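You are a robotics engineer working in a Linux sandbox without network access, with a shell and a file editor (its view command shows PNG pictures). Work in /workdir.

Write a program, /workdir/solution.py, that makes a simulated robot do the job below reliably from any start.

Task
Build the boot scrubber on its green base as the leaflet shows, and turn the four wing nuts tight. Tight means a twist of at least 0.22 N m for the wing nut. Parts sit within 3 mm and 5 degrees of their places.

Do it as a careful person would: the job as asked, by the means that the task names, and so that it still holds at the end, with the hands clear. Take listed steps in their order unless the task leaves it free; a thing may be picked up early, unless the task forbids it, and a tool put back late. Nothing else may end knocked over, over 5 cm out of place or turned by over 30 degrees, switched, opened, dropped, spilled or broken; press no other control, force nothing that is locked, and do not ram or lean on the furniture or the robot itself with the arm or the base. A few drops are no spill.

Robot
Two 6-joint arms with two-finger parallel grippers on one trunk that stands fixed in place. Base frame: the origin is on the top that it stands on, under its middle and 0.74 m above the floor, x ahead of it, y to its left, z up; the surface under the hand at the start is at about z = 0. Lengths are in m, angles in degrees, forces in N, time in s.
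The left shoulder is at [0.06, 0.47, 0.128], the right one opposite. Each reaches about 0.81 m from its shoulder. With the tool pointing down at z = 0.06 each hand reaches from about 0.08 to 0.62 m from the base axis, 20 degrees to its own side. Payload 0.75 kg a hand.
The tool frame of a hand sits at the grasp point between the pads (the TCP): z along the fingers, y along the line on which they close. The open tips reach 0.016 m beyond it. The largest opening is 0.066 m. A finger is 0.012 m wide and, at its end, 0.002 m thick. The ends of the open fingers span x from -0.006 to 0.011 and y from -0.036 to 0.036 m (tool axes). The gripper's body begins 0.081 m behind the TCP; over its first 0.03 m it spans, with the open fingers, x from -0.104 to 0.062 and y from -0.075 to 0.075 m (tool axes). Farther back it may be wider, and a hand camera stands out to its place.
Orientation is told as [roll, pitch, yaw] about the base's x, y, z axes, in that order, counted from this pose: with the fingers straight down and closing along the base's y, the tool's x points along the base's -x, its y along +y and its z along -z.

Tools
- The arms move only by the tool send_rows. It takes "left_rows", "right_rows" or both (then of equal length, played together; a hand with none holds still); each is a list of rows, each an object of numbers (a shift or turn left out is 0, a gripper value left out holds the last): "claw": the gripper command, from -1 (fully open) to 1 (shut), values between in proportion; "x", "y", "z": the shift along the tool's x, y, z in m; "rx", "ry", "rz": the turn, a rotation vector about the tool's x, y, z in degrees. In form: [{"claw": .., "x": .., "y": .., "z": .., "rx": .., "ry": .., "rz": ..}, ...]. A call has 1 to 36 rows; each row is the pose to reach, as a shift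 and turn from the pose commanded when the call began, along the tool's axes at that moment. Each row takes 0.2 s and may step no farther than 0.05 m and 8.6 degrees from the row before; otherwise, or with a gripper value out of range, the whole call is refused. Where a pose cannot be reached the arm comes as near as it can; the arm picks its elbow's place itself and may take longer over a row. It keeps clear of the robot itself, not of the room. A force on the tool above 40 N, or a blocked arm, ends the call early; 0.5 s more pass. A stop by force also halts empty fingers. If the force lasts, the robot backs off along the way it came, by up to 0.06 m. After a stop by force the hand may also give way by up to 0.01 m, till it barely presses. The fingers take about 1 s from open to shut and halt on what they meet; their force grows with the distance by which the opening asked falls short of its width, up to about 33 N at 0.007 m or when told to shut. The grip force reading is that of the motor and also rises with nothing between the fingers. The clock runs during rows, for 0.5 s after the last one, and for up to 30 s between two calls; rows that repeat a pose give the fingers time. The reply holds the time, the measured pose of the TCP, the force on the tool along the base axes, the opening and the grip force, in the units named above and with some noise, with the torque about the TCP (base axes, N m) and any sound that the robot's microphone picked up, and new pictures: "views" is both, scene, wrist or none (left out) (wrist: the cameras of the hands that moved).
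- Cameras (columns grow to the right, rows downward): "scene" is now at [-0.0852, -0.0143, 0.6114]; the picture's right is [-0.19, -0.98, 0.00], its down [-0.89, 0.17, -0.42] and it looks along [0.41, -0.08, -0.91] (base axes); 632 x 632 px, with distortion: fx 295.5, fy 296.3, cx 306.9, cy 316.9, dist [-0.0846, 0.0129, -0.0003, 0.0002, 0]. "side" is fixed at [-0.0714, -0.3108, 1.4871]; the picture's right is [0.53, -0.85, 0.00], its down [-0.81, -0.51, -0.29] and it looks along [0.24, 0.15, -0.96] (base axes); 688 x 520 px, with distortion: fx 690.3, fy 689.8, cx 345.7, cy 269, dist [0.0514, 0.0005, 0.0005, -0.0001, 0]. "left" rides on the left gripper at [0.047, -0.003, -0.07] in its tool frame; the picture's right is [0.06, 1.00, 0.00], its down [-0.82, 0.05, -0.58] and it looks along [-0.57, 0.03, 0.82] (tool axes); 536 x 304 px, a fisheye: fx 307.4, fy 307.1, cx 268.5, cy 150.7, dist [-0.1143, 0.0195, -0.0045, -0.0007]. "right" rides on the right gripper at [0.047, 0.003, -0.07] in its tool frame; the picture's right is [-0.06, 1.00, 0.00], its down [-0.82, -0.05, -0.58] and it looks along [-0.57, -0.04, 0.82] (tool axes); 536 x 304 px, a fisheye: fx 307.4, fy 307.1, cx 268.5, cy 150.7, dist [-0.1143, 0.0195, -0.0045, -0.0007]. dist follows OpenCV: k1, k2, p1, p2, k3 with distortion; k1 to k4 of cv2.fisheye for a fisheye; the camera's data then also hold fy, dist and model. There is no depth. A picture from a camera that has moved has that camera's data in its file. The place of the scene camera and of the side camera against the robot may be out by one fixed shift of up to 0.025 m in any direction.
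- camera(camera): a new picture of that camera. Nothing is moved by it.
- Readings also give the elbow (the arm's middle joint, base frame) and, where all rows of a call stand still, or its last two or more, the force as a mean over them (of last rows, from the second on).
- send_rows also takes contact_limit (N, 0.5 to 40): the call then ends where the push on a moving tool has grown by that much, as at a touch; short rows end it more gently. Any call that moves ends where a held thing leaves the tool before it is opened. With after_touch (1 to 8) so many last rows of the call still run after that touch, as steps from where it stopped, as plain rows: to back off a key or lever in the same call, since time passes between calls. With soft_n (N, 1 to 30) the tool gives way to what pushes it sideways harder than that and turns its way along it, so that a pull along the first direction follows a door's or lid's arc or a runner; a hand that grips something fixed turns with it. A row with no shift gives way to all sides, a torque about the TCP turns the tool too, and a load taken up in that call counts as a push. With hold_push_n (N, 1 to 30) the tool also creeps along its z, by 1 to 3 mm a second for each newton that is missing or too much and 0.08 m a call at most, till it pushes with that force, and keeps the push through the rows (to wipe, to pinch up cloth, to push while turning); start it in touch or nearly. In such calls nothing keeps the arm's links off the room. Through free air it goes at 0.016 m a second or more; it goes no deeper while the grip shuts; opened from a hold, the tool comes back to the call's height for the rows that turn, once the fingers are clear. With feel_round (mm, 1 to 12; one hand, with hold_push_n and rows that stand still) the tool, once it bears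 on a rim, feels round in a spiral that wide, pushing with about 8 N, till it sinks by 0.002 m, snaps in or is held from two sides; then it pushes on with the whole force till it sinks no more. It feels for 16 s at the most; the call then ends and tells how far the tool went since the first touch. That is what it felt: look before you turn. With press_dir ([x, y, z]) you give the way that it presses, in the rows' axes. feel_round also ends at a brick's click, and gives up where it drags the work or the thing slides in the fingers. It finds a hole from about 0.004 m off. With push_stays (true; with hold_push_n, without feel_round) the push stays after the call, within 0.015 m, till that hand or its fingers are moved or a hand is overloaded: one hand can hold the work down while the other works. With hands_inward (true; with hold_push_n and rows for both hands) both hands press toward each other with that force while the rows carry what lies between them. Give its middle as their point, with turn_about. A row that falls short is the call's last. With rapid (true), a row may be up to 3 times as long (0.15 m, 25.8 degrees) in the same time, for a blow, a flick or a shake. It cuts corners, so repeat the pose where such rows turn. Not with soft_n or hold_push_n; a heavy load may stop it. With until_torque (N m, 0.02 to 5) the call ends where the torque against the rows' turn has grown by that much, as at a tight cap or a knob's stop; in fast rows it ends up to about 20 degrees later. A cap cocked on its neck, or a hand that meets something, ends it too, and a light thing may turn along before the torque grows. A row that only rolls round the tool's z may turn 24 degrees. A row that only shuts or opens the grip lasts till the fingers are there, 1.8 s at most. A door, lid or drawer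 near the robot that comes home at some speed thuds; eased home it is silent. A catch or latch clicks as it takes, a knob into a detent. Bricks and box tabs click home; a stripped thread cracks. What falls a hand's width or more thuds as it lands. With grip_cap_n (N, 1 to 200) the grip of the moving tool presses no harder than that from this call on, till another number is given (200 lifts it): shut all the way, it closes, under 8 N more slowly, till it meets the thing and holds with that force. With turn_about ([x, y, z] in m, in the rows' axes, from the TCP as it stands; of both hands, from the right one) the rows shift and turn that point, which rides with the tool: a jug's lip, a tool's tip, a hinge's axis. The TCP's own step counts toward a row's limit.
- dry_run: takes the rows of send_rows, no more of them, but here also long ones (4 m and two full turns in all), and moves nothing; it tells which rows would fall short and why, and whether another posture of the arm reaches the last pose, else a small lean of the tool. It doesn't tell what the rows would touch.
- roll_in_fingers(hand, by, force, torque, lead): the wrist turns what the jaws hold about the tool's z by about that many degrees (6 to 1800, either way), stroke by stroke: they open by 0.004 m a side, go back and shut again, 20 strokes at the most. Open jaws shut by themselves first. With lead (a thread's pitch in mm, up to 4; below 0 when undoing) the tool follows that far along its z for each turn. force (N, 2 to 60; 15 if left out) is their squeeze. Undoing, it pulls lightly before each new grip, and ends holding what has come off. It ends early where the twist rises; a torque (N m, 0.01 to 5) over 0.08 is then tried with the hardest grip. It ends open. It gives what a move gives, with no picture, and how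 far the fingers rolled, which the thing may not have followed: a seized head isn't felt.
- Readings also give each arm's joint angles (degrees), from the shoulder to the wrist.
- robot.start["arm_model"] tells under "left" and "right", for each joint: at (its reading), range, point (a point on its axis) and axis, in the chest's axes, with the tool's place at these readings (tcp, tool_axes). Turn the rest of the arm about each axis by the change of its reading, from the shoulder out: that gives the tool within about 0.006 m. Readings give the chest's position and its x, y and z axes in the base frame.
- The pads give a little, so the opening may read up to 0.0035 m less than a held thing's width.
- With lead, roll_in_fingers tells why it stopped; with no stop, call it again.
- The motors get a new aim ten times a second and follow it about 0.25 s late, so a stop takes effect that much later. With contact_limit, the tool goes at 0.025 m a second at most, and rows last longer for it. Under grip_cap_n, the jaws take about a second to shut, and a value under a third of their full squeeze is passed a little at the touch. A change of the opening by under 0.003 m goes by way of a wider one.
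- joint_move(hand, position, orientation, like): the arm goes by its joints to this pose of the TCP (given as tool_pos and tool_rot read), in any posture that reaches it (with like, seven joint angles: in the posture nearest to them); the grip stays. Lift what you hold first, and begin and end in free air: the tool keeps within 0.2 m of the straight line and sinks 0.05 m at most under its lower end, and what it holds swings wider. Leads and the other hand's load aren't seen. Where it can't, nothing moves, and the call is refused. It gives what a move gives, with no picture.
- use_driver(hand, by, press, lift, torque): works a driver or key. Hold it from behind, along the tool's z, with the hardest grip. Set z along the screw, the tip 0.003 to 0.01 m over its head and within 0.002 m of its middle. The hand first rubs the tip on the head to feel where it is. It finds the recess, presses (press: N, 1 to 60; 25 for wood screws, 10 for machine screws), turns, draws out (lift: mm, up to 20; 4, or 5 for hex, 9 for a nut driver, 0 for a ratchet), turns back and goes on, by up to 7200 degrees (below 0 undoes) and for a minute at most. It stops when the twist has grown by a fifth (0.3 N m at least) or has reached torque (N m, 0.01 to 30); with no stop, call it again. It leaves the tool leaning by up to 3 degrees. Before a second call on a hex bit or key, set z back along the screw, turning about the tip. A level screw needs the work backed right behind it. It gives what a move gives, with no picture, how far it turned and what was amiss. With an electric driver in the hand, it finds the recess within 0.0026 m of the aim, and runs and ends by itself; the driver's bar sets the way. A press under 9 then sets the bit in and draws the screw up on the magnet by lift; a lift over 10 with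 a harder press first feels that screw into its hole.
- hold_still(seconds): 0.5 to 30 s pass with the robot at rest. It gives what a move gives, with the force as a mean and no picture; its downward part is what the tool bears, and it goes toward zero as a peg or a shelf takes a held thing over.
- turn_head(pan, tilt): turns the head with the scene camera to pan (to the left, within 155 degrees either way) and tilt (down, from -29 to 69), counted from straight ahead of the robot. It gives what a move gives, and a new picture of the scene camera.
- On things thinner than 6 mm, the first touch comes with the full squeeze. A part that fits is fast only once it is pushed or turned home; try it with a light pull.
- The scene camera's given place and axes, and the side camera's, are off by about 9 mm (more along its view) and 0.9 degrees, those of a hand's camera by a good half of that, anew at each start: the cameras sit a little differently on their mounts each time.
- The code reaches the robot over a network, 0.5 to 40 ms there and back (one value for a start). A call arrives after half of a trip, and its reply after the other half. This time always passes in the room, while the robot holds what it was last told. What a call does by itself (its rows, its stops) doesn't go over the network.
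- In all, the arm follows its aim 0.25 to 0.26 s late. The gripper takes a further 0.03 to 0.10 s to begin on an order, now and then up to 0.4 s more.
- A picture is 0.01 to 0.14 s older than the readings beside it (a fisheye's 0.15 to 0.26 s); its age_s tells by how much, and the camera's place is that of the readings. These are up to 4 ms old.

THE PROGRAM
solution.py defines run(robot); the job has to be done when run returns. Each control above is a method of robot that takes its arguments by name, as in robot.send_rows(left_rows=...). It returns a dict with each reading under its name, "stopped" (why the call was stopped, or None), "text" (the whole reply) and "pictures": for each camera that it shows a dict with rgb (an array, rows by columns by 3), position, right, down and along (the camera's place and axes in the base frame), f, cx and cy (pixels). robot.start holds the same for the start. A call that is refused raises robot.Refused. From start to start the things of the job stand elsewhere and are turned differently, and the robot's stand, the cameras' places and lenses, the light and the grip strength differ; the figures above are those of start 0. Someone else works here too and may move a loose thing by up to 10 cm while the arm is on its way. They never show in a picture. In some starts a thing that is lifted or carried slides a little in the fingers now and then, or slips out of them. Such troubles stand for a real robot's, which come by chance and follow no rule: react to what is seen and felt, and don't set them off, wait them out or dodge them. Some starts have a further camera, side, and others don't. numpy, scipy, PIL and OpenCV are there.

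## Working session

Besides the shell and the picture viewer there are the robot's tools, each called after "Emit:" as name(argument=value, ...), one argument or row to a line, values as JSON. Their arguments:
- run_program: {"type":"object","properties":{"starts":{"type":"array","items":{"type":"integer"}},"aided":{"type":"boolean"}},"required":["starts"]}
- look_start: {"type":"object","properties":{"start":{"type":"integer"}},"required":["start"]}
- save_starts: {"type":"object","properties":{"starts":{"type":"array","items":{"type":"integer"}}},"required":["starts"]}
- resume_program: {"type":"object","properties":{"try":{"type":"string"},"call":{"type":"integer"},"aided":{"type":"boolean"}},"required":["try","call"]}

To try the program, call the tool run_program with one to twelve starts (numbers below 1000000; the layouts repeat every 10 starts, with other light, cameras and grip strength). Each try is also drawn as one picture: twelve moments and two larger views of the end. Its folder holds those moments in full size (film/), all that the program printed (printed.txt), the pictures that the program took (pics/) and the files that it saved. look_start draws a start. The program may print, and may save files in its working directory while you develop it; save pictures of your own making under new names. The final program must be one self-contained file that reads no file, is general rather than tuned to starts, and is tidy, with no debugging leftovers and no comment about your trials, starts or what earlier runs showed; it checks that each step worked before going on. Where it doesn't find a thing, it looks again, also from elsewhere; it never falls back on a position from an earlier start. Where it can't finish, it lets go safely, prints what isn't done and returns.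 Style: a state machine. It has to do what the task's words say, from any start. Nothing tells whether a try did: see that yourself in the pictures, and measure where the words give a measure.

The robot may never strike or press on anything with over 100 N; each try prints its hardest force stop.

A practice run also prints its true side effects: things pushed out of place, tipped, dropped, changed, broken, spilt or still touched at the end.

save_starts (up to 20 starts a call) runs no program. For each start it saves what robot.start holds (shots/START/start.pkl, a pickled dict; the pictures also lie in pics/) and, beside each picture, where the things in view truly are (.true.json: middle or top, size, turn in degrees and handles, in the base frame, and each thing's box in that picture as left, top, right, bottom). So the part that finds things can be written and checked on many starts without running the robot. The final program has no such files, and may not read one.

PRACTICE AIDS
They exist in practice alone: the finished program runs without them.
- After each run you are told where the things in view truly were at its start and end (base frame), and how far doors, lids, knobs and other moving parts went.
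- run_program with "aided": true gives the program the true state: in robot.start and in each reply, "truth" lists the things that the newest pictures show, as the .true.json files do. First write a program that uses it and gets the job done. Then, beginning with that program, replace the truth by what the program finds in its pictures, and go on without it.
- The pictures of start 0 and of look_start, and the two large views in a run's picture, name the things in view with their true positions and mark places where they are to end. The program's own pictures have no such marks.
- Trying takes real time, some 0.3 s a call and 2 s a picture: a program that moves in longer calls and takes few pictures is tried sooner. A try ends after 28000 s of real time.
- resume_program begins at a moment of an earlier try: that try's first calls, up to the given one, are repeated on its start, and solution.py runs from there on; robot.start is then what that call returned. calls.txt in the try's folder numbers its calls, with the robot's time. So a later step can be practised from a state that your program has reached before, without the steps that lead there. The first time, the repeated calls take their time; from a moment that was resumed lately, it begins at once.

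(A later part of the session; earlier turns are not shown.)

```bash
cd /workdir; cat src/m_job.py | head -420
```

```text
# ---------------------------------------------------------------- the job, as a state machine

MOST_SETBACKS, MOST_TRIES, MOST_STROKES = 9, 6, 26
PITCH, TIGHT, OVER_STRIP, AROUND_NUT = 1.25 * MM, 0.38, 2.5 * MM, 0.054


class Builder:
    """Each state is a method that does one step, checks it and returns the next state.

    get_ready -> choose -> inspect -> grasp -> bring -> align -> insert -> lower -> verify -> choose ...
    A wing nut goes insert -> start_nut -> run_down <-> tighten -> verify. A part that no arm can take
    straight to its seat goes grasp -> lay_down, or inspect -> draw_near. A Setback leads to recover."""

    def __init__(self, robot):
        self.cell = Cell(robot)
        self.bench, self.arms, self.planner = self.cell.bench, self.cell.arms, Planner(self.cell)
        self.ready, self.move, self.surveyed_for = False, None, None
        self.watching = self.shaken = False
        self.setbacks = self.searches = self.detours = self.tries = 0
        self.nut_grip, self.running_torques = None, []

    def run(self):
        state = self.get_ready
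        while state:
            state = self.advance(state)

    def advance(self, state):
        try:
            return state()
        except (Setback, self.cell.robot.Refused, ValueError) as setback:
            print("setback in %s: %s" % (state.__name__, setback))
            self.setbacks += 1
            if state == self.finish:
                return self.report
            return self.recover if self.setbacks < MOST_SETBACKS else self.give_up

    # -- getting ready and choosing

    def get_ready(self):
        cell, bench = self.cell, self.bench
        for arm in self.arms:
            cell.park(arm, self.setbacks % 2)
            if arm.finger_sighting is None and not cell.sight_fingers(arm):
                raise Setback("the fingers were not seen")
        views = [cell.head_view(pan + 7 * self.setbacks * (-1) ** self.setbacks) for pan in (0, -38, 38)]
        if not bench.find_base(views[0]):
            raise Setback("the base was not found")
        seen = inverse(bench.base.frame) @ views[0].frame
        bench.learn_head(views[0])
        for view in views[1:]:
            bench.place_head(view)
        bench.find_leaflet(views)
        for arm in self.arms:
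            if not cell.calibrate(arm):
                raise Setback("the %s arm could not be calibrated" % arm.side)
        cell.adjust()
        views[0].frame, bench.leaflet = bench.base.frame @ seen, []
        bench.learn_head(views[0])
        self.ready, self.setbacks = True, 0
        return self.choose

    def wanted_kinds(self):
        """The kinds of part that the leaflet's present step still needs."""
        wanted = ([kind for kind in step if self.bench.free_seats(kind)] for step in STEPS)
        return next(filter(None, wanted), [])

    def choose(self):
        kinds = self.wanted_kinds()
        for arm in self.arms:
            arm.correct()
        if not kinds:
            return self.finish
        if self.shaken:
            return self.review
        if kinds[0] not in (self.surveyed_for or ()):
            self.cell.survey()
            self.surveyed_for = kinds
        self.detours += 1
        if self.detours > 12:
            self.detours = 0
            raise Setback("no part gets to its seat")
        self.move = self.planner.best_move([part for kind in kinds for part in self.bench.loose(kind)], self.arms)
        if self.move is None:
            return self.search
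        return self.take() if self.move.part.astray else self.inspect

    def take(self):
        return self.grasp if self.move.pull is None else self.draw_near

    def search(self):
        """Looks for parts from other places: with the arms parked elsewhere, then with the hands' cameras."""
        bench, kinds = self.bench, self.wanted_kinds()
        parts = [part for kind in kinds for part in bench.loose(kind)]
        self.searches, self.detours = self.searches + (not self.cell.patches), 0
        if self.searches % 4 == 1:
            self.cell.survey(1)
        elif self.searches % 4 == 2:
            bench.upset.update(kinds)
            for part in parts:
                self.hunt(part)
            for kind in [kind for kind in kinds if len(bench.loose(kind)) < len(bench.free_seats(kind))]:
                bench.parts.append(Part(kind, bench.base.frame))
                self.hunt(bench.parts[-1])
        elif self.searches % 4 == 3:
            for part in parts:
                bench.rule_out(part)
            self.cell.comb_table(kinds)
        else:
            bench.ruled_out.clear()
            self.planner.failed_grips.clear()
            raise Setback("no %s is found that can be taken" % kinds[0].name)
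        return self.choose

    def hunt(self, part):
        """Looks from several sides for a part that may lie in any way near its place, or forgets it."""
        part.astray = True
        views = self.cell.views_around(part.frame[:3, 3])
        if len(views) < 2 or not self.bench.trace(views, part, 0.17):
            self.bench.parts.remove(part)

    # -- taking a part

    def inspect(self):
        """Measures the chosen part with the hand that is to take it."""
        arm, part, other = self.move.arm, self.move.part, self.cell.other(self.move.arm)
        distances = (0.16, 0.2, 0.25, 0.32) if len(part.kind.holes) == 1 else (0.2, 0.25, 0.3, 0.35, 0.42)
        if Crowd(other.bodies()).clearance([part], 0.25) < 0.25:
            self.cell.park(other)
        tried, views = [], []
        while len(tried) < 2:
            if self.cell.go_and_see(arm, part, self.bench.bodies(), distances, (48, 62, 76), other.bodies(),
                                    part.frame @ self.move.grip.tool, tried=tried):
                views.append(arm.look())
                if self.bench.pinpoint(views[-1], part):
                    self.move = self.planner.best_move([part], [arm], self.move.clearing)
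                    if self.move is None or self.move.part is not part:
                        return self.choose
                    return self.take()
                tried.append(arm.tool)
            elif self.cell.is_parked(other):
                break
            else:
                self.cell.park(other)
        self.bench.rule_out(part)
        if part.kind in self.bench.upset:
            self.bench.parts.append(Part(part.kind, part.frame))
            self.hunt(self.bench.parts[-1])
        if part.kind is NUT and views:
            self.bench.take_stock(views[:1], whole_table=False)
        else:
            self.surveyed_for = None
        return self.choose

    def grasp(self):
        arm, part, grip = self.move.arm, self.move.part, self.move.grip
        self.cell.travel(arm, backed_off(part.frame @ grip.tool), grip.opening)
        found = self.bench.still_there(arm.look(), part)
        tool = part.frame @ grip.tool
        self.planner.failed_grips.append(tool)
        if not found:
            raise Setback("the %s has been moved" % part.kind.name)
        arm.glide(backed_off(tool, 0.04), 0.05)
        arm.settle(backed_off(tool, 0.04), PAD[None], 1.5 * MM)
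        if arm.glide(backed_off(tool, 0.005), 0.03, contact_limit=20):
            raise Setback("the fingers met something")
        arm.glide(tool, 0.015)
        if arm.miss(tool, PAD[None]) > 5 * MM or arm.settle(tool, PAD[None], 0.9 * MM, 3) > 2.6 * MM:
            raise Setback("the fingers did not get down")
        if not -min(4.5 * MM, 0.6 * grip.width) < arm.set_opening(0) - grip.width < 2.5 * MM:
            raise Setback("the fingers did not close on the " + part.kind.name)
        self.planner.failed_grips.pop()
        self.cell.held[arm] = part, self.pinched(inverse(arm.tool) @ part.frame)
        arm.load, self.tries, self.watching = part.kind.mass, 0, False
        if self.move.seat is not None and self.threaded():
            return self.lower
        if part.astray:
            part.astray = False
            self.cell.withdraw(arm)
        else:
            self.cell.lift_off(arm)
        self.check_hold()
        return self.lay_down if self.move.seat is None else self.bring

    def pinched(self, in_hand):
        """The nearest pose that flat fingers allow the held part: it can only slide and rock between them."""
        slip = gap(pose(-PAD) @ in_hand @ self.move.grip.tool @ pose(PAD), pose())
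        slip *= (1, 0, 1, 0, 1, self.move.part.kind is NUT)
        return pose(PAD) @ nudged(pose(), slip) @ pose(-PAD) @ inverse(self.move.grip.tool)

    def check_hold(self):
        if self.move.arm.opening < EMPTY or not self.move.arm.shut or self.move.arm not in self.cell.held:
            raise Setback("the %s has slipped out" % self.move.part.kind.name)

    def tool_for(self, height):
        """The tool's pose that has the held part at the given height over its target."""
        arm = self.move.arm
        tool = raised(self.move.target, height) @ inverse(self.cell.held[arm][1])
        return arm.leaned(tool) if self.move.part.kind is NUT else tool

    def follow_hand(self):
        """Notes where the held part is now; returns its step from the target."""
        part, in_hand = self.cell.held[self.move.arm]
        part.frame = self.move.arm.tool @ in_hand
        return gap(part.frame, self.move.target)

    def let_go(self, opening):
        arm = self.move.arm
        del self.cell.held[arm]
        self.move.part.frame = self.move.target
        arm.set_opening(opening)
        arm.load = 0.0

    def lay_down(self):
        arm, part, grip = self.move.arm, self.move.part, self.move.grip
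        rescued = grip in part.kind.rescues
        self.cell.travel(arm, self.tool_for(0.06))
        self.check_hold()
        if not arm.glide(self.tool_for(0.005), 0.03, free=False, contact_limit=20):
            arm.glide(self.tool_for(0 if rescued else -MM), 0.015, free=False)
        self.let_go(grip.width + 7 * MM if rescued else grip.opening)
        if not part.upright:
            sideways = pose(-0.025 * unit(arm.tool[:3, 2] * (1, 1, 0.2))) @ arm.tool
            if arm.reaches(sideways, 0):
                arm.glide(sideways, 0.02, free=False)
        part.frame = flattened(part.frame)
        arm.glide(backed_off(arm.tool, 0.055), 0.06)
        return self.choose

    def draw_near(self):
        """Reaches over the part with shut fingers and draws it across the table."""
        arm, part = self.move.arm, self.move.part
        tool = part.frame @ self.move.grip.tool
        self.cell.travel(arm, raised(tool, 0.04), 0.0)
        arm.glide(raised(tool, 0.015), 0.03)
        arm.settle(raised(tool, 0.015), PAD[None], 2 * MM)
        arm.glide(tool, 0.015, free=False, contact_limit=15)
        arm.glide(pose(self.move.pull) @ tool, 0.025, free=False, contact_limit=20)
        arm.glide(raised(arm.tool, 0.05), 0.05)
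        part.frame, part.astray, self.surveyed_for = self.move.target, False, None
        return self.choose

    # -- setting a part on its pegs

    def peg_top(self):
        """The height over its seat at which the held part meets the pegs."""
        return self.move.part.kind.peg + self.bench.base.frame[2, 3] - self.move.target[2, 3]

    def bring(self):
        """Carries the part to well above its seat, and has the other hand's camera watch the place."""
        arm, part, target = self.move.arm, self.move.part, self.move.target
        lever = norm(carry(self.cell.held[arm][1], Body(part.solids, pose()).corners()) - PAD).max()
        high = self.tool_for(self.planner.hover_height(part.kind, target) + 1.3 * lever * SLIP)
        inward = unit((SHOULDERS[arm.side] - high[:3, 3]) * (1, 1, 0))
        stages = [pose(inward * distance) @ high for distance in np.arange(0, 0.1, 0.01)]
        self.cell.travel(arm, next((stage for margin in (5, 2, 0) for stage in stages
                                    if arm.reaches(stage, margin * DEG)), high))
        self.check_hold()
        self.follow_hand()
        twists = np.arange(0, 360, 45) * DEG if part.kind is NUT else [0]
        way = [body for tool in (self.tool_for(0), self.tool_for(self.peg_top()), arm.tool) if arm.reaches(tool, 0)
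               for twist in twists
               for body in arm.bodies(joints_for(arm.side, tool) + np.eye(6)[5] * twist, WIDE_OPEN)[2:]]
        other = self.cell.other(arm)
        self.watching = self.cell.go_and_see(other, part, self.bench.bodies() + arm.bodies(),
                                             (0.2, 0.25, 0.3, 0.36, 0.44), (22, 33, 44), way + [part],
                                             also=Body(part.solids, target).corners())
        if not self.watching:
            self.cell.park(other)
        return self.align

    def look_at_work(self):
        """Pictures of the work from both hands, each with the things that it may show."""
        arm = self.move.arm
        views = [arm.look()] + ([self.cell.other(arm).look()] if self.watching else [])
        return list(zip(views, [self.bench.bodies(), self.bench.bodies() + arm.bodies()]))

    def landmarks(self):
        """The base and the parts that the present one is to rest on."""
        level = self.move.target[2, 3]
        return [self.bench.base] + [part for part in self.bench.seated()
                                    if abs(part.corners()[:, 2].max() - level) < 2 * MM
                                    and norm(part.frame[:3, 3] - self.move.target[:3, 3]) < 0.1]

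    def slid_poses(self, sightings, pad, search):
        """Where the held part may be: first where it is believed, then where it seems to have slid."""
        part = self.move.part
        guesses, long = [part.frame], len(part.kind.holes) > 1
        if search and part.kind is NUT:
            search_pose(sightings, pad, (0.005, 0, 0.004, 0, 12 * DEG, 40 * DEG), (MM, 1, MM, 1, 4 * DEG, 4 * DEG))
        elif search and not long:
            search_pose(sightings, pad, (0.008, 0, 0.008, 0, 18 * DEG, 0), (1.2 * MM, 1, 1.2 * MM, 1, 3 * DEG, 1))
        elif search:
            search_pose(sightings, pose(pad[:3, 3], part.frame[:3, :3]), (0, 0, 0.01, 0, 22 * DEG, 0),
                        (1, 1, 0.7 * MM, 1, 0.5 * DEG, 1))
        guesses += [part.frame] * search
        for part.frame in guesses[:] if long else ():
            search_pose(sightings, part.frame, (0.02, 0, 0, 0, 0, 0), (0.7 * MM,) * 6, part.frame[:3, 0])
            guesses.append(part.frame)
        return [guess for i, guess in enumerate(guesses) if not any(np.allclose(guess, old) for old in guesses[:i])]

    def measure_held(self, search=False):
        """Measures the held part against the base with both hands' cameras; returns how well it fits."""
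        self.check_hold()
        arm, part, landmarks = self.move.arm, self.move.part, self.landmarks()
        arm.correct()
        self.cell.held[arm] = part, self.pinched(self.cell.held[arm][1])
        (own, _), *others = sights = self.look_at_work()
        self.follow_hand()
        for view, scene in others:
            fit([(view, body, scene) for body in landmarks], [Belief([view], 1 * MM, 0.2 * DEG)], (4, 3, 2))
        pad, of_part = arm.tool @ pose(PAD - Z * 4 * MM), [(view, part, scene) for view, scene in sights]
        of_base = [(view, body, scene) for view, scene in sights for body in landmarks]
        cameras = [thing for view, _ in sights for thing in (view, *view.screens)]
        starts, trials = [thing.frame for thing in cameras], []
        margin = 0.02 if len(part.kind.holes) > 1 else 0.05
        for part.frame in self.slid_poses(of_part, pad, search):
            for thing, frame in zip(cameras, starts):
                thing.frame = frame
            rocking = np.array([0.5, 3, 6 if part.kind is NUT else 0.3]) * DEG
            support = fit(of_part + of_base,
                          [Belief([own, part, *own.screens], 0.8 * MM, 0.2 * DEG, pad),
                           Belief([part], np.array([1.2, 0.3, 1.5]) * MM, rocking, pad),
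                           *(Belief([view], 0.5 * MM, 0.1 * DEG) for view, _ in others)], (6, 4, 3, 2))
            trials.append((share(support[:len(sights)]) - margin * bool(trials), support, own.frame, part.frame))
        _, support, camera, part.frame = max(trials, key=lambda trial: trial[0])
        if support[len(sights):, 1].sum() > 40 and share(support[len(sights):]) < 0.3:
            raise Setback("the base is not where it was")
        arm.correct(camera @ inverse(arm.mount))
        self.cell.held[arm] = part, inverse(arm.tool) @ part.frame
        if part.kind is NUT:
            self.move.target = self.move.target @ flat_pose(0, 0, 0, gap(part.frame, self.move.target)[5])
        return share(support[:len(sights)])

    def align(self):
        arm, part = self.move.arm, self.move.part
        self.tries += 1
        if self.tries > MOST_TRIES:
            raise Setback("the %s does not go on" % part.kind.name)
        if self.measure_held(search=True) < 0.33:
            raise Setback("the %s is not seen in the fingers" % part.kind.name)
        way = [self.tool_for(height) for height in (0, self.peg_top() + 0.01)]
        if self.planner.hand_room(arm, Crowd(self.cell.obstacles(arm)), way, arm.opening) < -2.5 * MM:
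            raise Setback("the %s has slid too far in the fingers" % part.kind.name)
        level = self.tool_for(self.follow_hand()[2])
        if arm.reaches(level):
            arm.glide(level, 0.04)
        arm.glide(way[1], 0.04)
        self.measure_held(search=True)
        return self.insert

    def threaded(self):
        """Whether all the part's holes are believed to be on their pegs, below the tops."""
        part = self.move.part
        miss = carry(part.frame, part.kind.holes) - carry(raised(self.move.target, self.peg_top()), part.kind.holes)
        return miss[:, 2].max() < -2.5 * MM and norm(miss[:, :2]).max() < 3.5 * MM

    def on_pegs(self):
        if self.measure_held() < 0.5:
            self.measure_held(search=True)
        return self.threaded()

    def feel_around(self, height, radius):
        """Rubs the part over the pegs in a spiral, so that the soft arm drops it in where it fits."""
        arm, tool, centre = self.move.arm, self.tool_for(height), raised(self.move.target, height)
        lever = abs(self.move.part.kind.holes).max() or np.inf
        steps = [radius * np.sin(angle / 8) ** 0.7
                 * np.array([np.cos(angle), np.sin(angle), 0, 0, 0, 0.7 * np.sin(0.6 * angle) / lever])
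                 for angle in np.linspace(0, 8 * np.pi, 34, endpoint=False)] + [np.zeros(6)] * 2
        arm.play([joints_for(arm.side, nudged(centre, step) @ inverse(centre) @ tool) for step in steps], free=False)

    def insert(self):
        arm, part, top = self.move.arm, self.move.part, self.peg_top()
        onward = self.start_nut if part.kind is NUT else self.lower
        arm.glide(self.tool_for(top + 0.005), 0.015)
        arm.glide(self.tool_for(top + 0.002), 0.01)
        arm.settle(self.tool_for(top + 0.002), carry(self.cell.held[arm][1], part.kind.holes), 0.8 * MM, 3)
        arm.glide(self.tool_for(top - 0.0055), 0.008, free=False)
        if self.on_pegs():
            return onward
        self.feel_around(top - 0.005, 3 * MM)
        arm.glide(self.tool_for(top - 0.006), 0.008, free=False)
        if self.on_pegs() or part.kind is NUT:
            return onward
        arm.glide(self.tool_for(top + 0.012), 0.02, free=False)
        return self.align

    def lower(self):
        arm, part = self.move.arm, self.move.part
        for _ in range(4):
            if not arm.glide(self.tool_for(0.003), 0.03, free=False, contact_limit=20):
                arm.glide(self.tool_for(-0.0015), 0.01, free=False)
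            if self.measure_held() < 0.5:
                self.measure_held(search=True)
            height = (carry(part.frame, part.kind.holes) - self.move.target[:3, 3])[:, 2]
            if height.max() < 4 * MM:
                self.let_go(self.planner.widest_release(arm, self.move.grip))
                return self.verify
            self.feel_around(max(height.mean() - 0.004, -0.001), 1.5 * MM)
        raise Setback("the %s stuck on its way down" % part.kind.name)

    # -- screwing a wing nut on

    def sweep(self, angle, drop, step, **options):
        """Turns the hand clockwise about the stud, from the pose `nut_grip` on, while it sinks by `drop`."""
        arm, axis = self.move.arm, pose(self.move.target[:3, 3])
        tools = [axis @ flat_pose(0, 0, -drop * part, -angle * part) @ inverse(axis) @ self.nut_grip
                 for part in np.linspace(0, 1, int(abs(angle) / step) + 2)[1:]]
        self.nut_grip = tools[-1]
        return arm.play([joints_for(arm.side, arm.leaned(tool)) for tool in tools], free=False, **options)

    def grip_on_stud(self, height):
        """The pose that holds the nut as it is turned now, with its foot at the given height over the strip."""
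        nut = self.move.arm.tool @ self.cell.held[self.move.arm][1]
        spot = self.move.target[:3, 3] + Z * (height + OVER_STRIP)
        return flat_pose(*spot, yaw_of(nut)) @ self.move.grip.tool

    def start_nut(self):
        """Gives the nut its first turn under a light push, and tries it with a light pull."""
        arm, top = self.move.arm, self.peg_top()
        self.nut_grip = raised(self.move.target, top - 0.0055) @ inverse(self.cell.held[arm][1])
```

```bash
cd /workdir; sed -n 420,600p src/m_job.py
```

```text
        self.nut_grip = raised(self.move.target, top - 0.0055) @ inverse(self.cell.held[arm][1])
        jammed = self.sweep(LAST_TWIST - arm.reading[5], PITCH, 7.5 * DEG, until_torque=0.25)
        before = arm.tool
        arm.glide(raised(before, 0.006), 0.01, free=False)
        if arm.tool[2, 3] - before[2, 3] < 2.8 * MM and not jammed:
            arm.glide(before, 0.01, free=False)
            self.nut_grip, self.running_torques = self.grip_on_stud(top - 0.005), []
            self.cell.held[arm], self.move.engaged = (self.move.part, inverse(self.move.grip.tool)), True
            return self.run_down
        if arm.glide(raised(before, 0.02), 0.02, free=False, contact_limit=20):
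            raise Setback("the wing nut has jammed")
        arm.swing([joints_for(arm.side, self.tool_for(top + 0.014))])
        return self.align

    def return_to_nut(self):
        """Brings the open fingers back around a nut that sits on its stud."""
        arm, nut, grip = self.move.arm, self.move.part, self.move.grip
        height = max(nut.frame[2, 3] - self.move.target[2, 3], 0) + OVER_STRIP
        tools = [flat_pose(*self.move.target[:3, 3] + Z * height, yaw_of(nut.frame) + half) @ grip.tool for half in (0, np.pi)]
        self.nut_grip = min(tools, key=lambda tool: abs(joints_for(arm.side, arm.leaned(tool))[5] - 70 * DEG))
        self.cell.travel(arm, arm.leaned(raised(self.nut_grip, 0.035)), AROUND_NUT)
        self.cell.held[arm], self.running_torques, self.watching = (nut, inverse(grip.tool)), [], False
        return self.run_down

    def twist_torque(self):
        return self.move.arm.reply[self.move.arm.side + "_wrist_torque"][2]

    def regrip_nut(self, angle):
        """Lets go of the nut, turns the hand by the angle above it and shuts again. True if it has the hub."""
        arm = self.move.arm
        arm.set_opening(AROUND_NUT)
        self.nut_grip = raised(self.nut_grip, 0.016)
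        arm.glide(arm.leaned(self.nut_grip), 0.05, free=False)
        self.sweep(angle, 0, 20 * DEG, rapid=True)
        self.nut_grip = raised(self.nut_grip, -0.016)
        if arm.glide(arm.leaned(self.nut_grip), 0.025, contact_limit=20):
            raise Setback("the fingers met something")
        arm.settle(arm.leaned(self.nut_grip), PAD[None], 1.2 * MM, 2)
        return -4.5 * MM < arm.set_opening(0) - self.move.grip.width < 4 * MM

    def run_down(self):
        """Takes a new grip half a turn back and turns on, till the nut resists."""
        arm, grip = self.move.arm, self.move.grip
        while len(self.running_torques) < MOST_STROKES:
            if not (self.regrip_nut(-np.pi) or self.regrip_nut(np.pi / 2)):
                raise Setback("the fingers did not close on the wing nut")
            height = (self.nut_grip @ inverse(grip.tool) - self.move.target)[2, 3] - OVER_STRIP
            angle = 90 * DEG - arm.reading[5]
            drop = np.clip(PITCH * angle / (2 * np.pi), 0, max(height, 0))
            stopped = self.sweep(angle, drop, 7 * DEG, until_torque=0.2)
            self.running_torques.append(self.twist_torque())
            self.move.part.frame = raised(self.nut_grip, -OVER_STRIP) @ inverse(grip.tool)
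            if stopped:
                self.nut_grip = self.grip_on_stud(max(height - drop, 0))
                return self.tighten
        raise Setback("the wing nut turns without getting tight")

    def tighten(self):
        """Turns on in small steps till the torque stands well above what the wrist's friction shows."""
        arm, start = self.move.arm, self.move.arm.reading[5]
        friction = np.clip(np.median(self.running_torques), 0.08, 0.2)
        while arm.reading[5] < min(start + 70 * DEG, LAST_TWIST):
            self.sweep(3.5 * DEG, 0, 1.3 * DEG)
            if self.twist_torque() > friction + TIGHT:
                arm.send([arm.aim] * 3)
                if self.twist_torque() > friction + TIGHT - 0.05:
                    self.let_go(0.05)
                    return self.verify
            if arm.reading[5] < joints_for(arm.side, arm.leaned(self.nut_grip))[5] - arm.offsets[5] - 15 * DEG:
                raise Setback("the wrist does not follow")
        return self.run_down

    # -- checking, recovering and ending

    def verify(self):
        """Draws the hand back and sees that the part lies in its seat."""
        arm, part, target = self.move.arm, self.move.part, self.move.target
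        clear = raised(arm.tool, self.planner.hover_height(part.kind, target) + 0.01)
        arm.glide(clear if arm.reaches(clear) else arm.leaned(clear), 0.05)
        sights = self.look_at_work()
        sightings = [(view, part, scene) for view, scene in sights]
        if part.kind is NUT:
            search_pose(sightings, target, (MM, MM, 0.004, 0, 0, 90 * DEG), (MM, MM, MM, 1, 1, 4 * DEG))
        beliefs = [Belief([part], 2 * MM, 1.5 * DEG), *(Belief([view], 0.8 * MM, 0.2 * DEG) for view, _ in sights)]
        sightings += [(view, body, scene) for view, scene in sights for body in self.landmarks()]
        support = fit(sightings, beliefs, (5, 3, 2))
        miss = norm(carry(part.frame, part.kind.holes) - carry(target, part.kind.holes)).max()
        if share(support[:len(sights)]) < 0.25 or miss > 4.5 * MM:
            raise Setback("the %s is not seen in its seat" % part.kind.name)
        return self.count_in

    def count_in(self):
        self.move.part.seat, self.move.part.frame = self.move.seat, self.move.target
        self.cell.patches = []
        self.setbacks = self.searches = self.detours = 0
        return self.choose

    def recover(self):
        """Frees the hands, puts down what one of them holds, and has the bench looked at anew."""
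        self.surveyed_for = None
        for arm in self.arms:
            if arm in self.cell.held and self.move.engaged:
                del self.cell.held[arm]
                arm.set_opening(AROUND_NUT)
            self.cell.withdraw(arm)
        if not self.ready:
            return self.get_ready
        self.shaken = True
        if self.setbacks > 1:
            self.bench.upset.update(self.wanted_kinds())
        for arm, (part, _) in self.cell.held.items():
            spot = self.planner.spot_for(arm, part, self.move.grip, onward=False)
            if spot is None:
                raise Setback("there is no place for the " + part.kind.name)
            self.move = Move(arm, part, self.move.grip, spot)
            self.cell.held[arm] = part, inverse(self.move.grip.tool)
            return self.lay_down
        return self.choose

    def review(self):
        """After a setback, finds the base anew and sees what has become of the part that was being moved."""
        move, start = self.move, self.bench.base.frame
        self.cell.follow_base()
        self.shaken = False
        if move and move.part.seat is None and move.part in self.bench.parts:
            if move.seat is not None and (move.engaged or norm(move.part.frame[:2, 3] - move.target[:2, 3]) < 0.02):
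                move.target = self.bench.base.frame @ inverse(start) @ move.target
                return self.look_at_seat
            if move.part.astray:
                self.hunt(move.part)
        self.move = None
        return self.choose

    def look_at_seat(self):
        """Sees whether a part that has left the fingers over its seat is on its pegs, and goes on from there."""
        arm, part, target = self.move.arm, self.move.part, self.move.target
        self.cell.park(self.cell.other(arm))
        ghost = Body(part.solids, raised(target, self.peg_top()))
        found = (self.cell.go_and_see(arm, Body(part.solids, target), self.bench.bodies(part), (0.16, 0.2, 0.25, 0.32),
                                      (35, 48, 62), [ghost], also=ghost.corners())
                 and self.bench.find_on_pegs(arm.look(), part, target))
        if not (found or (self.move.engaged and self.setbacks < 4)):
            self.move = None
            self.hunt(part)
            return self.choose
        part.astray, self.move.engaged = False, part.kind is NUT
        if part.kind is NUT:
            return self.return_to_nut
        if (carry(part.frame, part.kind.holes) - target[:3, 3])[:, 2].max() > 3 * MM:
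            return self.grasp
        return self.count_in

    def give_up(self):
        """Lets go of a part that could not be put down in a free place, as low as it can be brought."""
        for arm in list(self.cell.held):
            del self.cell.held[arm]
            low = raised(arm.tool, PAD[2] - arm.tool[2, 3])
            if arm.reaches(low):
                arm.glide(low, 0.03, free=False, contact_limit=15)
            arm.set_opening(arm.opening + 0.012)
        return self.finish

    def finish(self):
        for arm in self.arms:
            self.cell.withdraw(arm)
        for arm in self.arms:
            self.cell.park(arm)
        return self.report

    def report(self):
        left = ["%d x %s" % (len(self.bench.free_seats(kind)), kind.name)
                for step in STEPS for kind in step if self.bench.free_seats(kind)]
        print("not done: " + ", ".join(left) if left else "the boot scrubber is built and its wing nuts are tight")


def run(robot):
    Builder(robot).run()
```

```bash
cd /workdir; cat src/j_cell.py
```

```text
# ---------------------------------------------------------------- both arms and the head at the bench

SURVEY_PANS, SURVEY_TILT = (38, 0, -38), 55
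SLIP = 10 * DEG
PATCHES = np.array(list(itertools.product((0.16, 0.36, 0.56), np.arange(-0.6, 0.61, 0.2), [0.0])))
REGION = [lathe(0, 0, [(115, 0), (115, 20)], WOOD, 8)]


def pointing(position, heading, tilt=0.0):
    """A tool pose whose camera looks toward the heading, with the fingers leaning that way by the tilt."""
    return pose(position, turn(Z * heading) @ turn(-Y * tilt) @ DOWN)


def backed_off(tool, distance=0.055):
    return tool @ pose(-Z * distance)


def rocked(tool, angle):
    """The pose turned about the line between the fingertips, as a held part may turn."""
    return tool @ pose(PAD, turn(Y * angle)) @ pose(-PAD)


def whitener(covariance, shift, tilt):
    """Weights for a measured pose, with the least doubt that its covariance does not show."""
    return np.linalg.inv(np.linalg.cholesky(covariance + np.diag(np.repeat([shift, tilt], 3) ** 2)))


class Cell:
    def __init__(self, robot):
        self.robot, self.bench = robot, Bench()
        self.arms = [Arm(robot, side) for side in SHOULDERS]
        self.held, self.patches = {}, []

    def other(self, arm):
        return self.arms[arm is self.arms[0]]

    def moving_bodies(self, arm, joints, opening=None):
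        bodies = arm.bodies(joints, opening)[3:]
        if arm in self.held:
            part, in_hand = self.held[arm]
            tool = tool_pose(arm.side, joints)
            bodies += [Body(part.solids, rocked(tool, slip) @ in_hand) for slip in (-SLIP, SLIP)]
        return bodies

    def obstacles(self, arm, without=None):
        """What the arm has to keep clear of. The table lies no higher than the part that is to be taken."""
        level = 0 if without is None else min(without.corners()[:, 2].min(), 0)
        without = self.held[arm][0] if arm in self.held else without
        return self.bench.bodies(without) + ROOM + [Body(TABLE_TOP, pose(Z * level))] + arm.bodies()[:1]

    def lift_off(self, arm):
        """Lifts the held part off the table, and away from an arm's foot if it lies close to one."""
        part, in_hand = self.held[arm]
        lifted = raised(backed_off(arm.tool, 0.05), 0.015)
        away = np.concatenate([part.corners() - shoulder for shoulder in SHOULDERS.values()]) * (1, 1, 0)
        away = away[norm(away).argmin()]
        slanting = pose(unit(away) * 0.035) @ lifted
        if norm(away) < 0.135 and arm.reaches(slanting):
            crowd = Crowd(self.bench.bodies(part))
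            if all(crowd.clearance([Body(part.solids, tool @ in_hand), *finger_bodies(tool, arm.opening)]) > 2 * MM
                   for tool in between(arm.tool, slanting, (0.2, 0.4, 0.6, 0.8))):
                lifted = slanting
        return arm.glide(lifted, 0.06)

    def route(self, arm, goal, opening=None):
        """Waypoints to the goal's joints that keep clear of everything, or None."""
        fixed, other = Crowd(self.obstacles(arm)), Crowd(self.other(arm).bodies())

        def room(joints):
            bodies = self.moving_bodies(arm, joints, opening)
            return min(fixed.clearance(bodies, 0.012), other.clearance(bodies, 0.03) - 0.018)

        def clear(start, end):
            fractions = np.linspace(0, 1, int(abs(end - start)[:3].max() / (3 * DEG)
                                              + abs(end - start)[3:].max() / (20 * DEG)) + 3)[1:-1]
            return all(room(start + (end - start) * fraction) >= least for fraction in fractions)

        def lifted(joints, height, reach):
            tool = tool_pose(arm.side, joints)
            outward = (tool[:3, 3] - SHOULDERS[arm.side]) * (1, 1, 0)
            spot = SHOULDERS[arm.side] * (1, 1, 0) + unit(outward) * min(norm(outward), reach)
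            joints = joints_for(arm.side, pose(spot + Z * max(height, tool[2, 3]), tool[:3, :3]))
            return np.clip(joints - arm.offsets, LOWEST, HIGHEST) + arm.offsets

        least = min(0.011, room(arm.joints) - MM, max(room(goal) - MM, 2 * MM))
        detours = [[]] + [[lifted(end, height, reach) for end in (arm.joints, goal)]
                          for height, reach in ((0.22, 0.5), (0.27, 0.4), (0.27, 0.28))]
        for detour in detours:
            points = [arm.joints, *detour, goal]
            if not np.isnan(points).any() and room(goal) >= least and all(map(clear, points, points[1:])):
                return points[1:]
        return None

    def travel(self, arm, tool, opening=None):
        goal = joints_for(arm.side, tool)
        if not arm.reaches(tool, 0):
            raise Setback("a pose is out of reach")
        route = self.route(arm, goal, opening)
        if route is None and not self.is_parked(self.other(arm)):
            self.park(self.other(arm))
            route = self.route(arm, goal, opening)
        if route is None:
            raise Setback("no clear way for the %s arm" % arm.side)
        if arm.swing(route, opening=opening):
            raise Setback("the %s arm was stopped on its way" % arm.side)

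    def rest_pose(self, arm, variant=0):
        outward = np.sign(SHOULDERS[arm.side][1])
        heading, reach = ((95, 0.25), (15, 0.22))[variant]
        spot = SHOULDERS[arm.side] * (1, 1, 0) + turn(Z * outward * heading * DEG) @ X * reach
        return pointing(spot + Z * (0.2, 0.27)[variant], outward * heading * DEG)

    def is_parked(self, arm, variant=0):
        return norm(arm.tool[:3, 3] - self.rest_pose(arm, variant)[:3, 3]) < 0.04

    def park(self, arm, variant=0):
        if not self.is_parked(arm, variant):
            route = self.route(arm, joints_for(arm.side, self.rest_pose(arm, variant)))
            if route is None or arm.swing(route):
                raise Setback("the %s arm cannot get out of the way" % arm.side)

    def head_view(self, pan, tilt=SURVEY_TILT):
        view = View(self.robot.turn_head(pan=pan, tilt=tilt)["pictures"]["scene"])
        view.screens = [body for arm in self.arms for body in arm.bodies()]
        return view

    def lose(self, arm):
        """Notes that the held part is left where it is: it may have fallen there, and lie in any way."""
        part, in_hand = self.held.pop(arm)
        part.frame, part.astray, arm.load = flattened(arm.tool @ in_hand), True, 0.0
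        self.bench.upset.add(part.kind)

    def withdraw(self, arm):
        """Loosens the fingers unless they carry a part, and raises the hand out of whatever it is near."""
        if arm in self.held and (arm.opening < EMPTY or not arm.shut):
            self.lose(arm)
        if arm not in self.held and arm.opening < WIDE_OPEN - 0.012:
            arm.set_opening(arm.opening + 0.008)
        for _ in range(9):
            if Crowd(self.obstacles(arm)).clearance(self.moving_bodies(arm, arm.joints)) > 0.015:
                break
            ways = (raised(arm.tool, 0.02), backed_off(arm.tool, 0.02), arm.leaned(raised(arm.tool, 0.02)))
            way = next(filter(arm.reaches, ways), None)
            if way is None:
                break
            before = arm.tool
            arm.glide(way, 0.03, free=False, contact_limit=22)
            if arm in self.held and norm(gap(arm.tool, before)[:3]) < 0.01:
                self.lose(arm)
                arm.set_opening(arm.opening + 0.008)

    def survey(self, variant=0):
        """Looks over the whole table with the head."""
        for arm in self.arms:
            self.park(arm, variant)
        views = [self.head_view(pan) for pan in SURVEY_PANS]
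        if share(np.concatenate([self.bench.place_head(view) for view in views])) < 0.35:
            self.follow_base()
            for view in views:
                self.bench.place_head(view)
        if not self.bench.leaflet:
            self.bench.find_leaflet(views)
        self.bench.take_stock(views)

    def arms_near(self, point):
        return sorted(self.arms, key=lambda arm: norm(SHOULDERS[arm.side] - point))

    def follow_base(self):
        """Finds the base anew with a hand's camera; if it has been moved far, first roughly with the head."""
        bench, tried = self.bench, []
        for rank in (0, 1, 0):
            arm = self.arms_near(bench.base.frame[:3, 3])[rank]
            self.park(self.other(arm))
            if self.go_and_see(arm, bench.base, bench.bodies(), (0.3, 0.36, 0.42, 0.48), (48, 62, 76), tried=tried):
                if bench.track_base(arm.look(), 0.024, 2 * MM, 0.6):
                    return
                tried.append(arm.tool)
            for arm in self.arms:
                self.park(arm)
            view = self.head_view(0)
            view.frame = bench.head_frame(view)
            bench.track_base(view, 0.11, 4 * MM, 0.45)
        raise Setback("the base is lost")

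    def views_around(self, spot):
        """Up to four pictures of a place, from different sides."""
        region, views, tried = Body(REGION, pose(spot * (1, 1, 0))), [], []
        for arm in np.repeat(self.arms_near(spot), 2):
            self.park(self.other(arm))
            if self.go_and_see(arm, region, [region], (0.3, 0.36, 0.44), (48, 62, 76), tried=tried, apart=0.6):
                views.append(arm.look())
                views[-1].screens += self.other(arm).bodies() + arm.bodies()[:1]
                tried.append(arm.tool)
        return views

    def comb_table(self, kinds):
        """Goes on looking over the table, patch by patch, with the hands' cameras till a part of the kinds shows."""
        self.patches = self.patches or sorted(PATCHES, key=lambda patch: -norm(patch - self.bench.base.frame[:3, 3]))
        while self.patches and not any(map(self.bench.loose, kinds)):
            patch = self.patches.pop()
            arm = self.arms_near(patch)[0]
            crowd = Crowd(self.obstacles(arm))
            tools = [tool for tool in self.viewpoints(arm, patch, (0.3, 0.36), (75, 60, 45), range(-90, 91, 30), 25 * DEG)
                     if crowd.clearance(self.moving_bodies(arm, joints_for(arm.side, tool), WIDE_OPEN), 0.04) >= 0.04]
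            if tools:
                try:
                    self.travel(arm, tools[len(tools) // 6], WIDE_OPEN)
                except Setback:
                    continue
                view = arm.look()
                view.screens += self.other(arm).bodies() + arm.bodies()[:1]
                self.bench.take_stock([view], whole_table=False)

    def viewpoints(self, arm, target, distances, elevations, headings, sight=27 * DEG):
        """Reachable tool poses whose camera sees the target; headings count from the arm's own."""
        outward = target - SHOULDERS[arm.side]
        for distance, elevation, heading in itertools.product(distances, elevations, headings):
            tool = pointing((0, 0, 0), np.arctan2(outward[1], outward[0]) + heading * DEG,
                            (90 - elevation) * DEG - sight)
            tool[:3, 3] = target - carry(tool, arm.mount[:3, 3] + distance * (turn(-Y * sight) @ Z))
            if arm.reaches(tool, 7 * DEG):
                yield tool

    def go_and_see(self, arm, body, scene, distances, elevations, keep_off=(), then=None, also=np.zeros((0, 3)),
                   tried=(), apart=0.35):
        """Takes the hand's camera to where it sees as much of the body's outline as it can."""
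        corners = np.r_[body.corners(), also]
        target = (corners.min(0) + corners.max(0)) / 2
        tools = [tool for sight in (18, 31)
                 for tool in self.viewpoints(arm, target, distances, elevations, range(-120, 121, 24), sight * DEG)]
        promises = []
        for tool in tools + [arm.tool]:
            view = arm.imagine(tool)
            pixels = view.project(corners)
            fresh = all(norm(unit(view.eye - target) - unit(carry(old, arm.mount[:3, 3]) - target)) > apart
                        for old in tried)
            if fresh and view.shows(pixels, 14).all():
                delay = arm.effort(tool) + (0 if then is None else arm.effort(tool, joints_for(arm.side, then)))
                promises.append((np.sqrt(norm(np.ptp(pixels, axis=0))) * np.exp(-delay / 30), tool))
        fixed, moving = Crowd(self.obstacles(arm)), Crowd(keep_off)
        merits = []
        for promise, tool in sorted(promises, key=lambda pair: -pair[0]):
            bodies = self.moving_bodies(arm, joints_for(arm.side, tool), WIDE_OPEN)
            if min(moving.clearance(bodies, 0.035) - 0.015, fixed.clearance(bodies, 0.02)) > 0.019:
                edges = Edges(arm.imagine(tool), body, scene, 8)
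                merits.append((promise * (edges.weight.sum() / edges.whole) ** 2, tool))
                if len(merits) >= 16:
                    break
        for _, tool in sorted(merits, key=lambda pair: -pair[0])[:3]:
            if arm.effort(tool) < 0.01 and arm.opening > WIDE_OPEN - 3 * MM:
                return True
            route = self.route(arm, joints_for(arm.side, tool), WIDE_OPEN)
            if route is not None:
                return not arm.swing(route, opening=WIDE_OPEN)
        return False

    def sight_fingers(self, arm):
        """Finds where the hand's camera sits by looking at its own fingertips. True if they were seen."""
        sightings = []
        for opening in (0.008, 0.036, WIDE_OPEN):
            arm.send([arm.aim] * 3, opening)
            view = arm.look()
            view.frame, view.screens = arm.given_mount, []
            tips = finger_bodies(pose(), arm.opening, FINGER_TIPS)
            sightings += [(view, tip, tips) for tip in tips]
        nudge = best_nudge(sightings, view.frame, (0.012, 0.012, 0.018, 0, 0, 0), (0.7 * MM, 0.7 * MM, 2 * MM, 1, 1, 1))
        belief = Belief([view for view, _, _ in sightings[::2]], np.array([4, 4, 8]) * MM, 0.45 * DEG)
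        belief.apply(gap(inverse(nudge @ view.frame) @ view.frame, pose()))
        if share(fit(sightings, [belief], (7, 5, 4, 3, 2, 2))) < 0.35:
            return False
        arm.mount = view.frame
        arm.finger_sighting = view.frame, whitener(belief.covariance, 0.15 * MM, 0.05 * DEG)
        return True

    def sight_base(self, arm):
        """Measures the hand's camera against the base, for the adjustment. True if the fit is beyond doubt."""
        base, view = self.bench.base, arm.look()
        starts = [view.frame]
        yaws = yaw_of(base.frame) + np.arange(-16, 17, 1) * DEG
        score, frame = Ground([view], base.frame[:3, 3], 0.35).best(BASE_PATTERN, FEET, yaws=yaws)
        if score > 0.3:
            starts.insert(len(arm.base_sightings) >= 2, base.frame @ inverse(frame) @ view.frame)
        steps = [np.zeros(6), *np.r_[np.eye(6), -np.eye(6)] * np.repeat([0.02, 4 * DEG], 3)]
        best = (0.0, None)
        for step, start in itertools.product(steps, starts):
            view.frame = nudged(base.frame, step) @ inverse(base.frame) @ start
            view.screens = finger_bodies(view.frame @ inverse(arm.mount), arm.opening)
            belief = Belief([view] + view.screens, 0.03, 5 * DEG)
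            support = share(fit([(view, base, self.bench.bodies())], [belief], (14, 10, 6, 4, 3, 2)))
            if support > best[0]:
                weights = whitener(belief.covariance, 0.3 * MM, 0.05 * DEG)
                best = support, (arm.reading, inverse(base.frame) @ view.frame, weights)
            if support > 0.8:
                break
        if best[0] > 0.7:
            arm.base_sightings.append(best[1])
        return best[0] > 0.7

    def adjust(self):
        """Finds the joints' offsets, the cameras' mounts and the base's place that suit all sightings."""
        base = self.bench.base
        guess = np.r_[base.frame[:2, 3], FEET, yaw_of(base.frame)]

        def misfit(values):
            terms = [(values[:4] - guess) / (0.03, 0.03, 0.7 * MM, 3 * DEG)]
            for arm, (offsets, shift) in zip(self.arms, values[4:].reshape(2, 2, 6)):
                mount, weights = arm.finger_sighting
                terms += [offsets / (np.repeat([1.5, 4.5], 3) * DEG), weights @ shift]
                for reading, seen, weights in arm.base_sightings:
                    camera = tool_pose(arm.side, reading + offsets) @ mount @ nudged(pose(), shift)
                    terms.append(weights @ gap(inverse(flat_pose(*values[:4]) @ seen) @ camera, pose()))
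            return np.concatenate(terms)

        start = np.r_[guess, np.concatenate([np.r_[arm.calibration, np.zeros(6)] for arm in self.arms])]
        best = least_squares(misfit, start, x_scale=MM, max_nfev=6)
        best = least_squares(misfit, best.x, x_scale=MM, max_nfev=6, loss="soft_l1", f_scale=2)
        moved = flat_pose(*best.x[:4]) @ inverse(base.frame)
        for body in self.bench.bodies():
            body.frame = moved @ body.frame
        for arm, (offsets, shift) in zip(self.arms, best.x[4:].reshape(2, 2, 6)):
            arm.calibration, arm.mount = offsets, arm.finger_sighting[0] @ nudged(pose(), shift)
        return np.sqrt(np.mean(best.fun ** 2))

    def calibrate(self, arm, wanted=5):
        """Looks at the base from postures that differ as much as they can."""
        target, arm.base_sightings = self.bench.base.frame[:3, 3] + Z * 0.04, []
        crowd = Crowd(self.obstacles(arm))
        tools = [tool for tool in self.viewpoints(arm, target, (0.29, 0.35), (48, 62, 76), range(-120, 121, 20))
                 if crowd.clearance(self.moving_bodies(arm, joints_for(arm.side, tool)), 0.05) >= 0.05]
        postures = np.array([joints_for(arm.side, tool) for tool in tools]) * (2, 2, 2, 1, 1, 0.6)
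        novelty = -norm(postures - postures.mean(0))
        for attempt in range(min(len(tools), 2 * wanted)):
            choice = novelty.argmax()
            distance = norm(postures - postures[choice])
            novelty = np.minimum(novelty, distance) if attempt else distance
            try:
                self.travel(arm, tools[choice])
            except Setback:
                continue
            if self.sight_base(arm):
                self.adjust()
            if len(arm.base_sightings) >= wanted:
                break
        self.park(arm)
        return len(arm.base_sightings) >= 3
```

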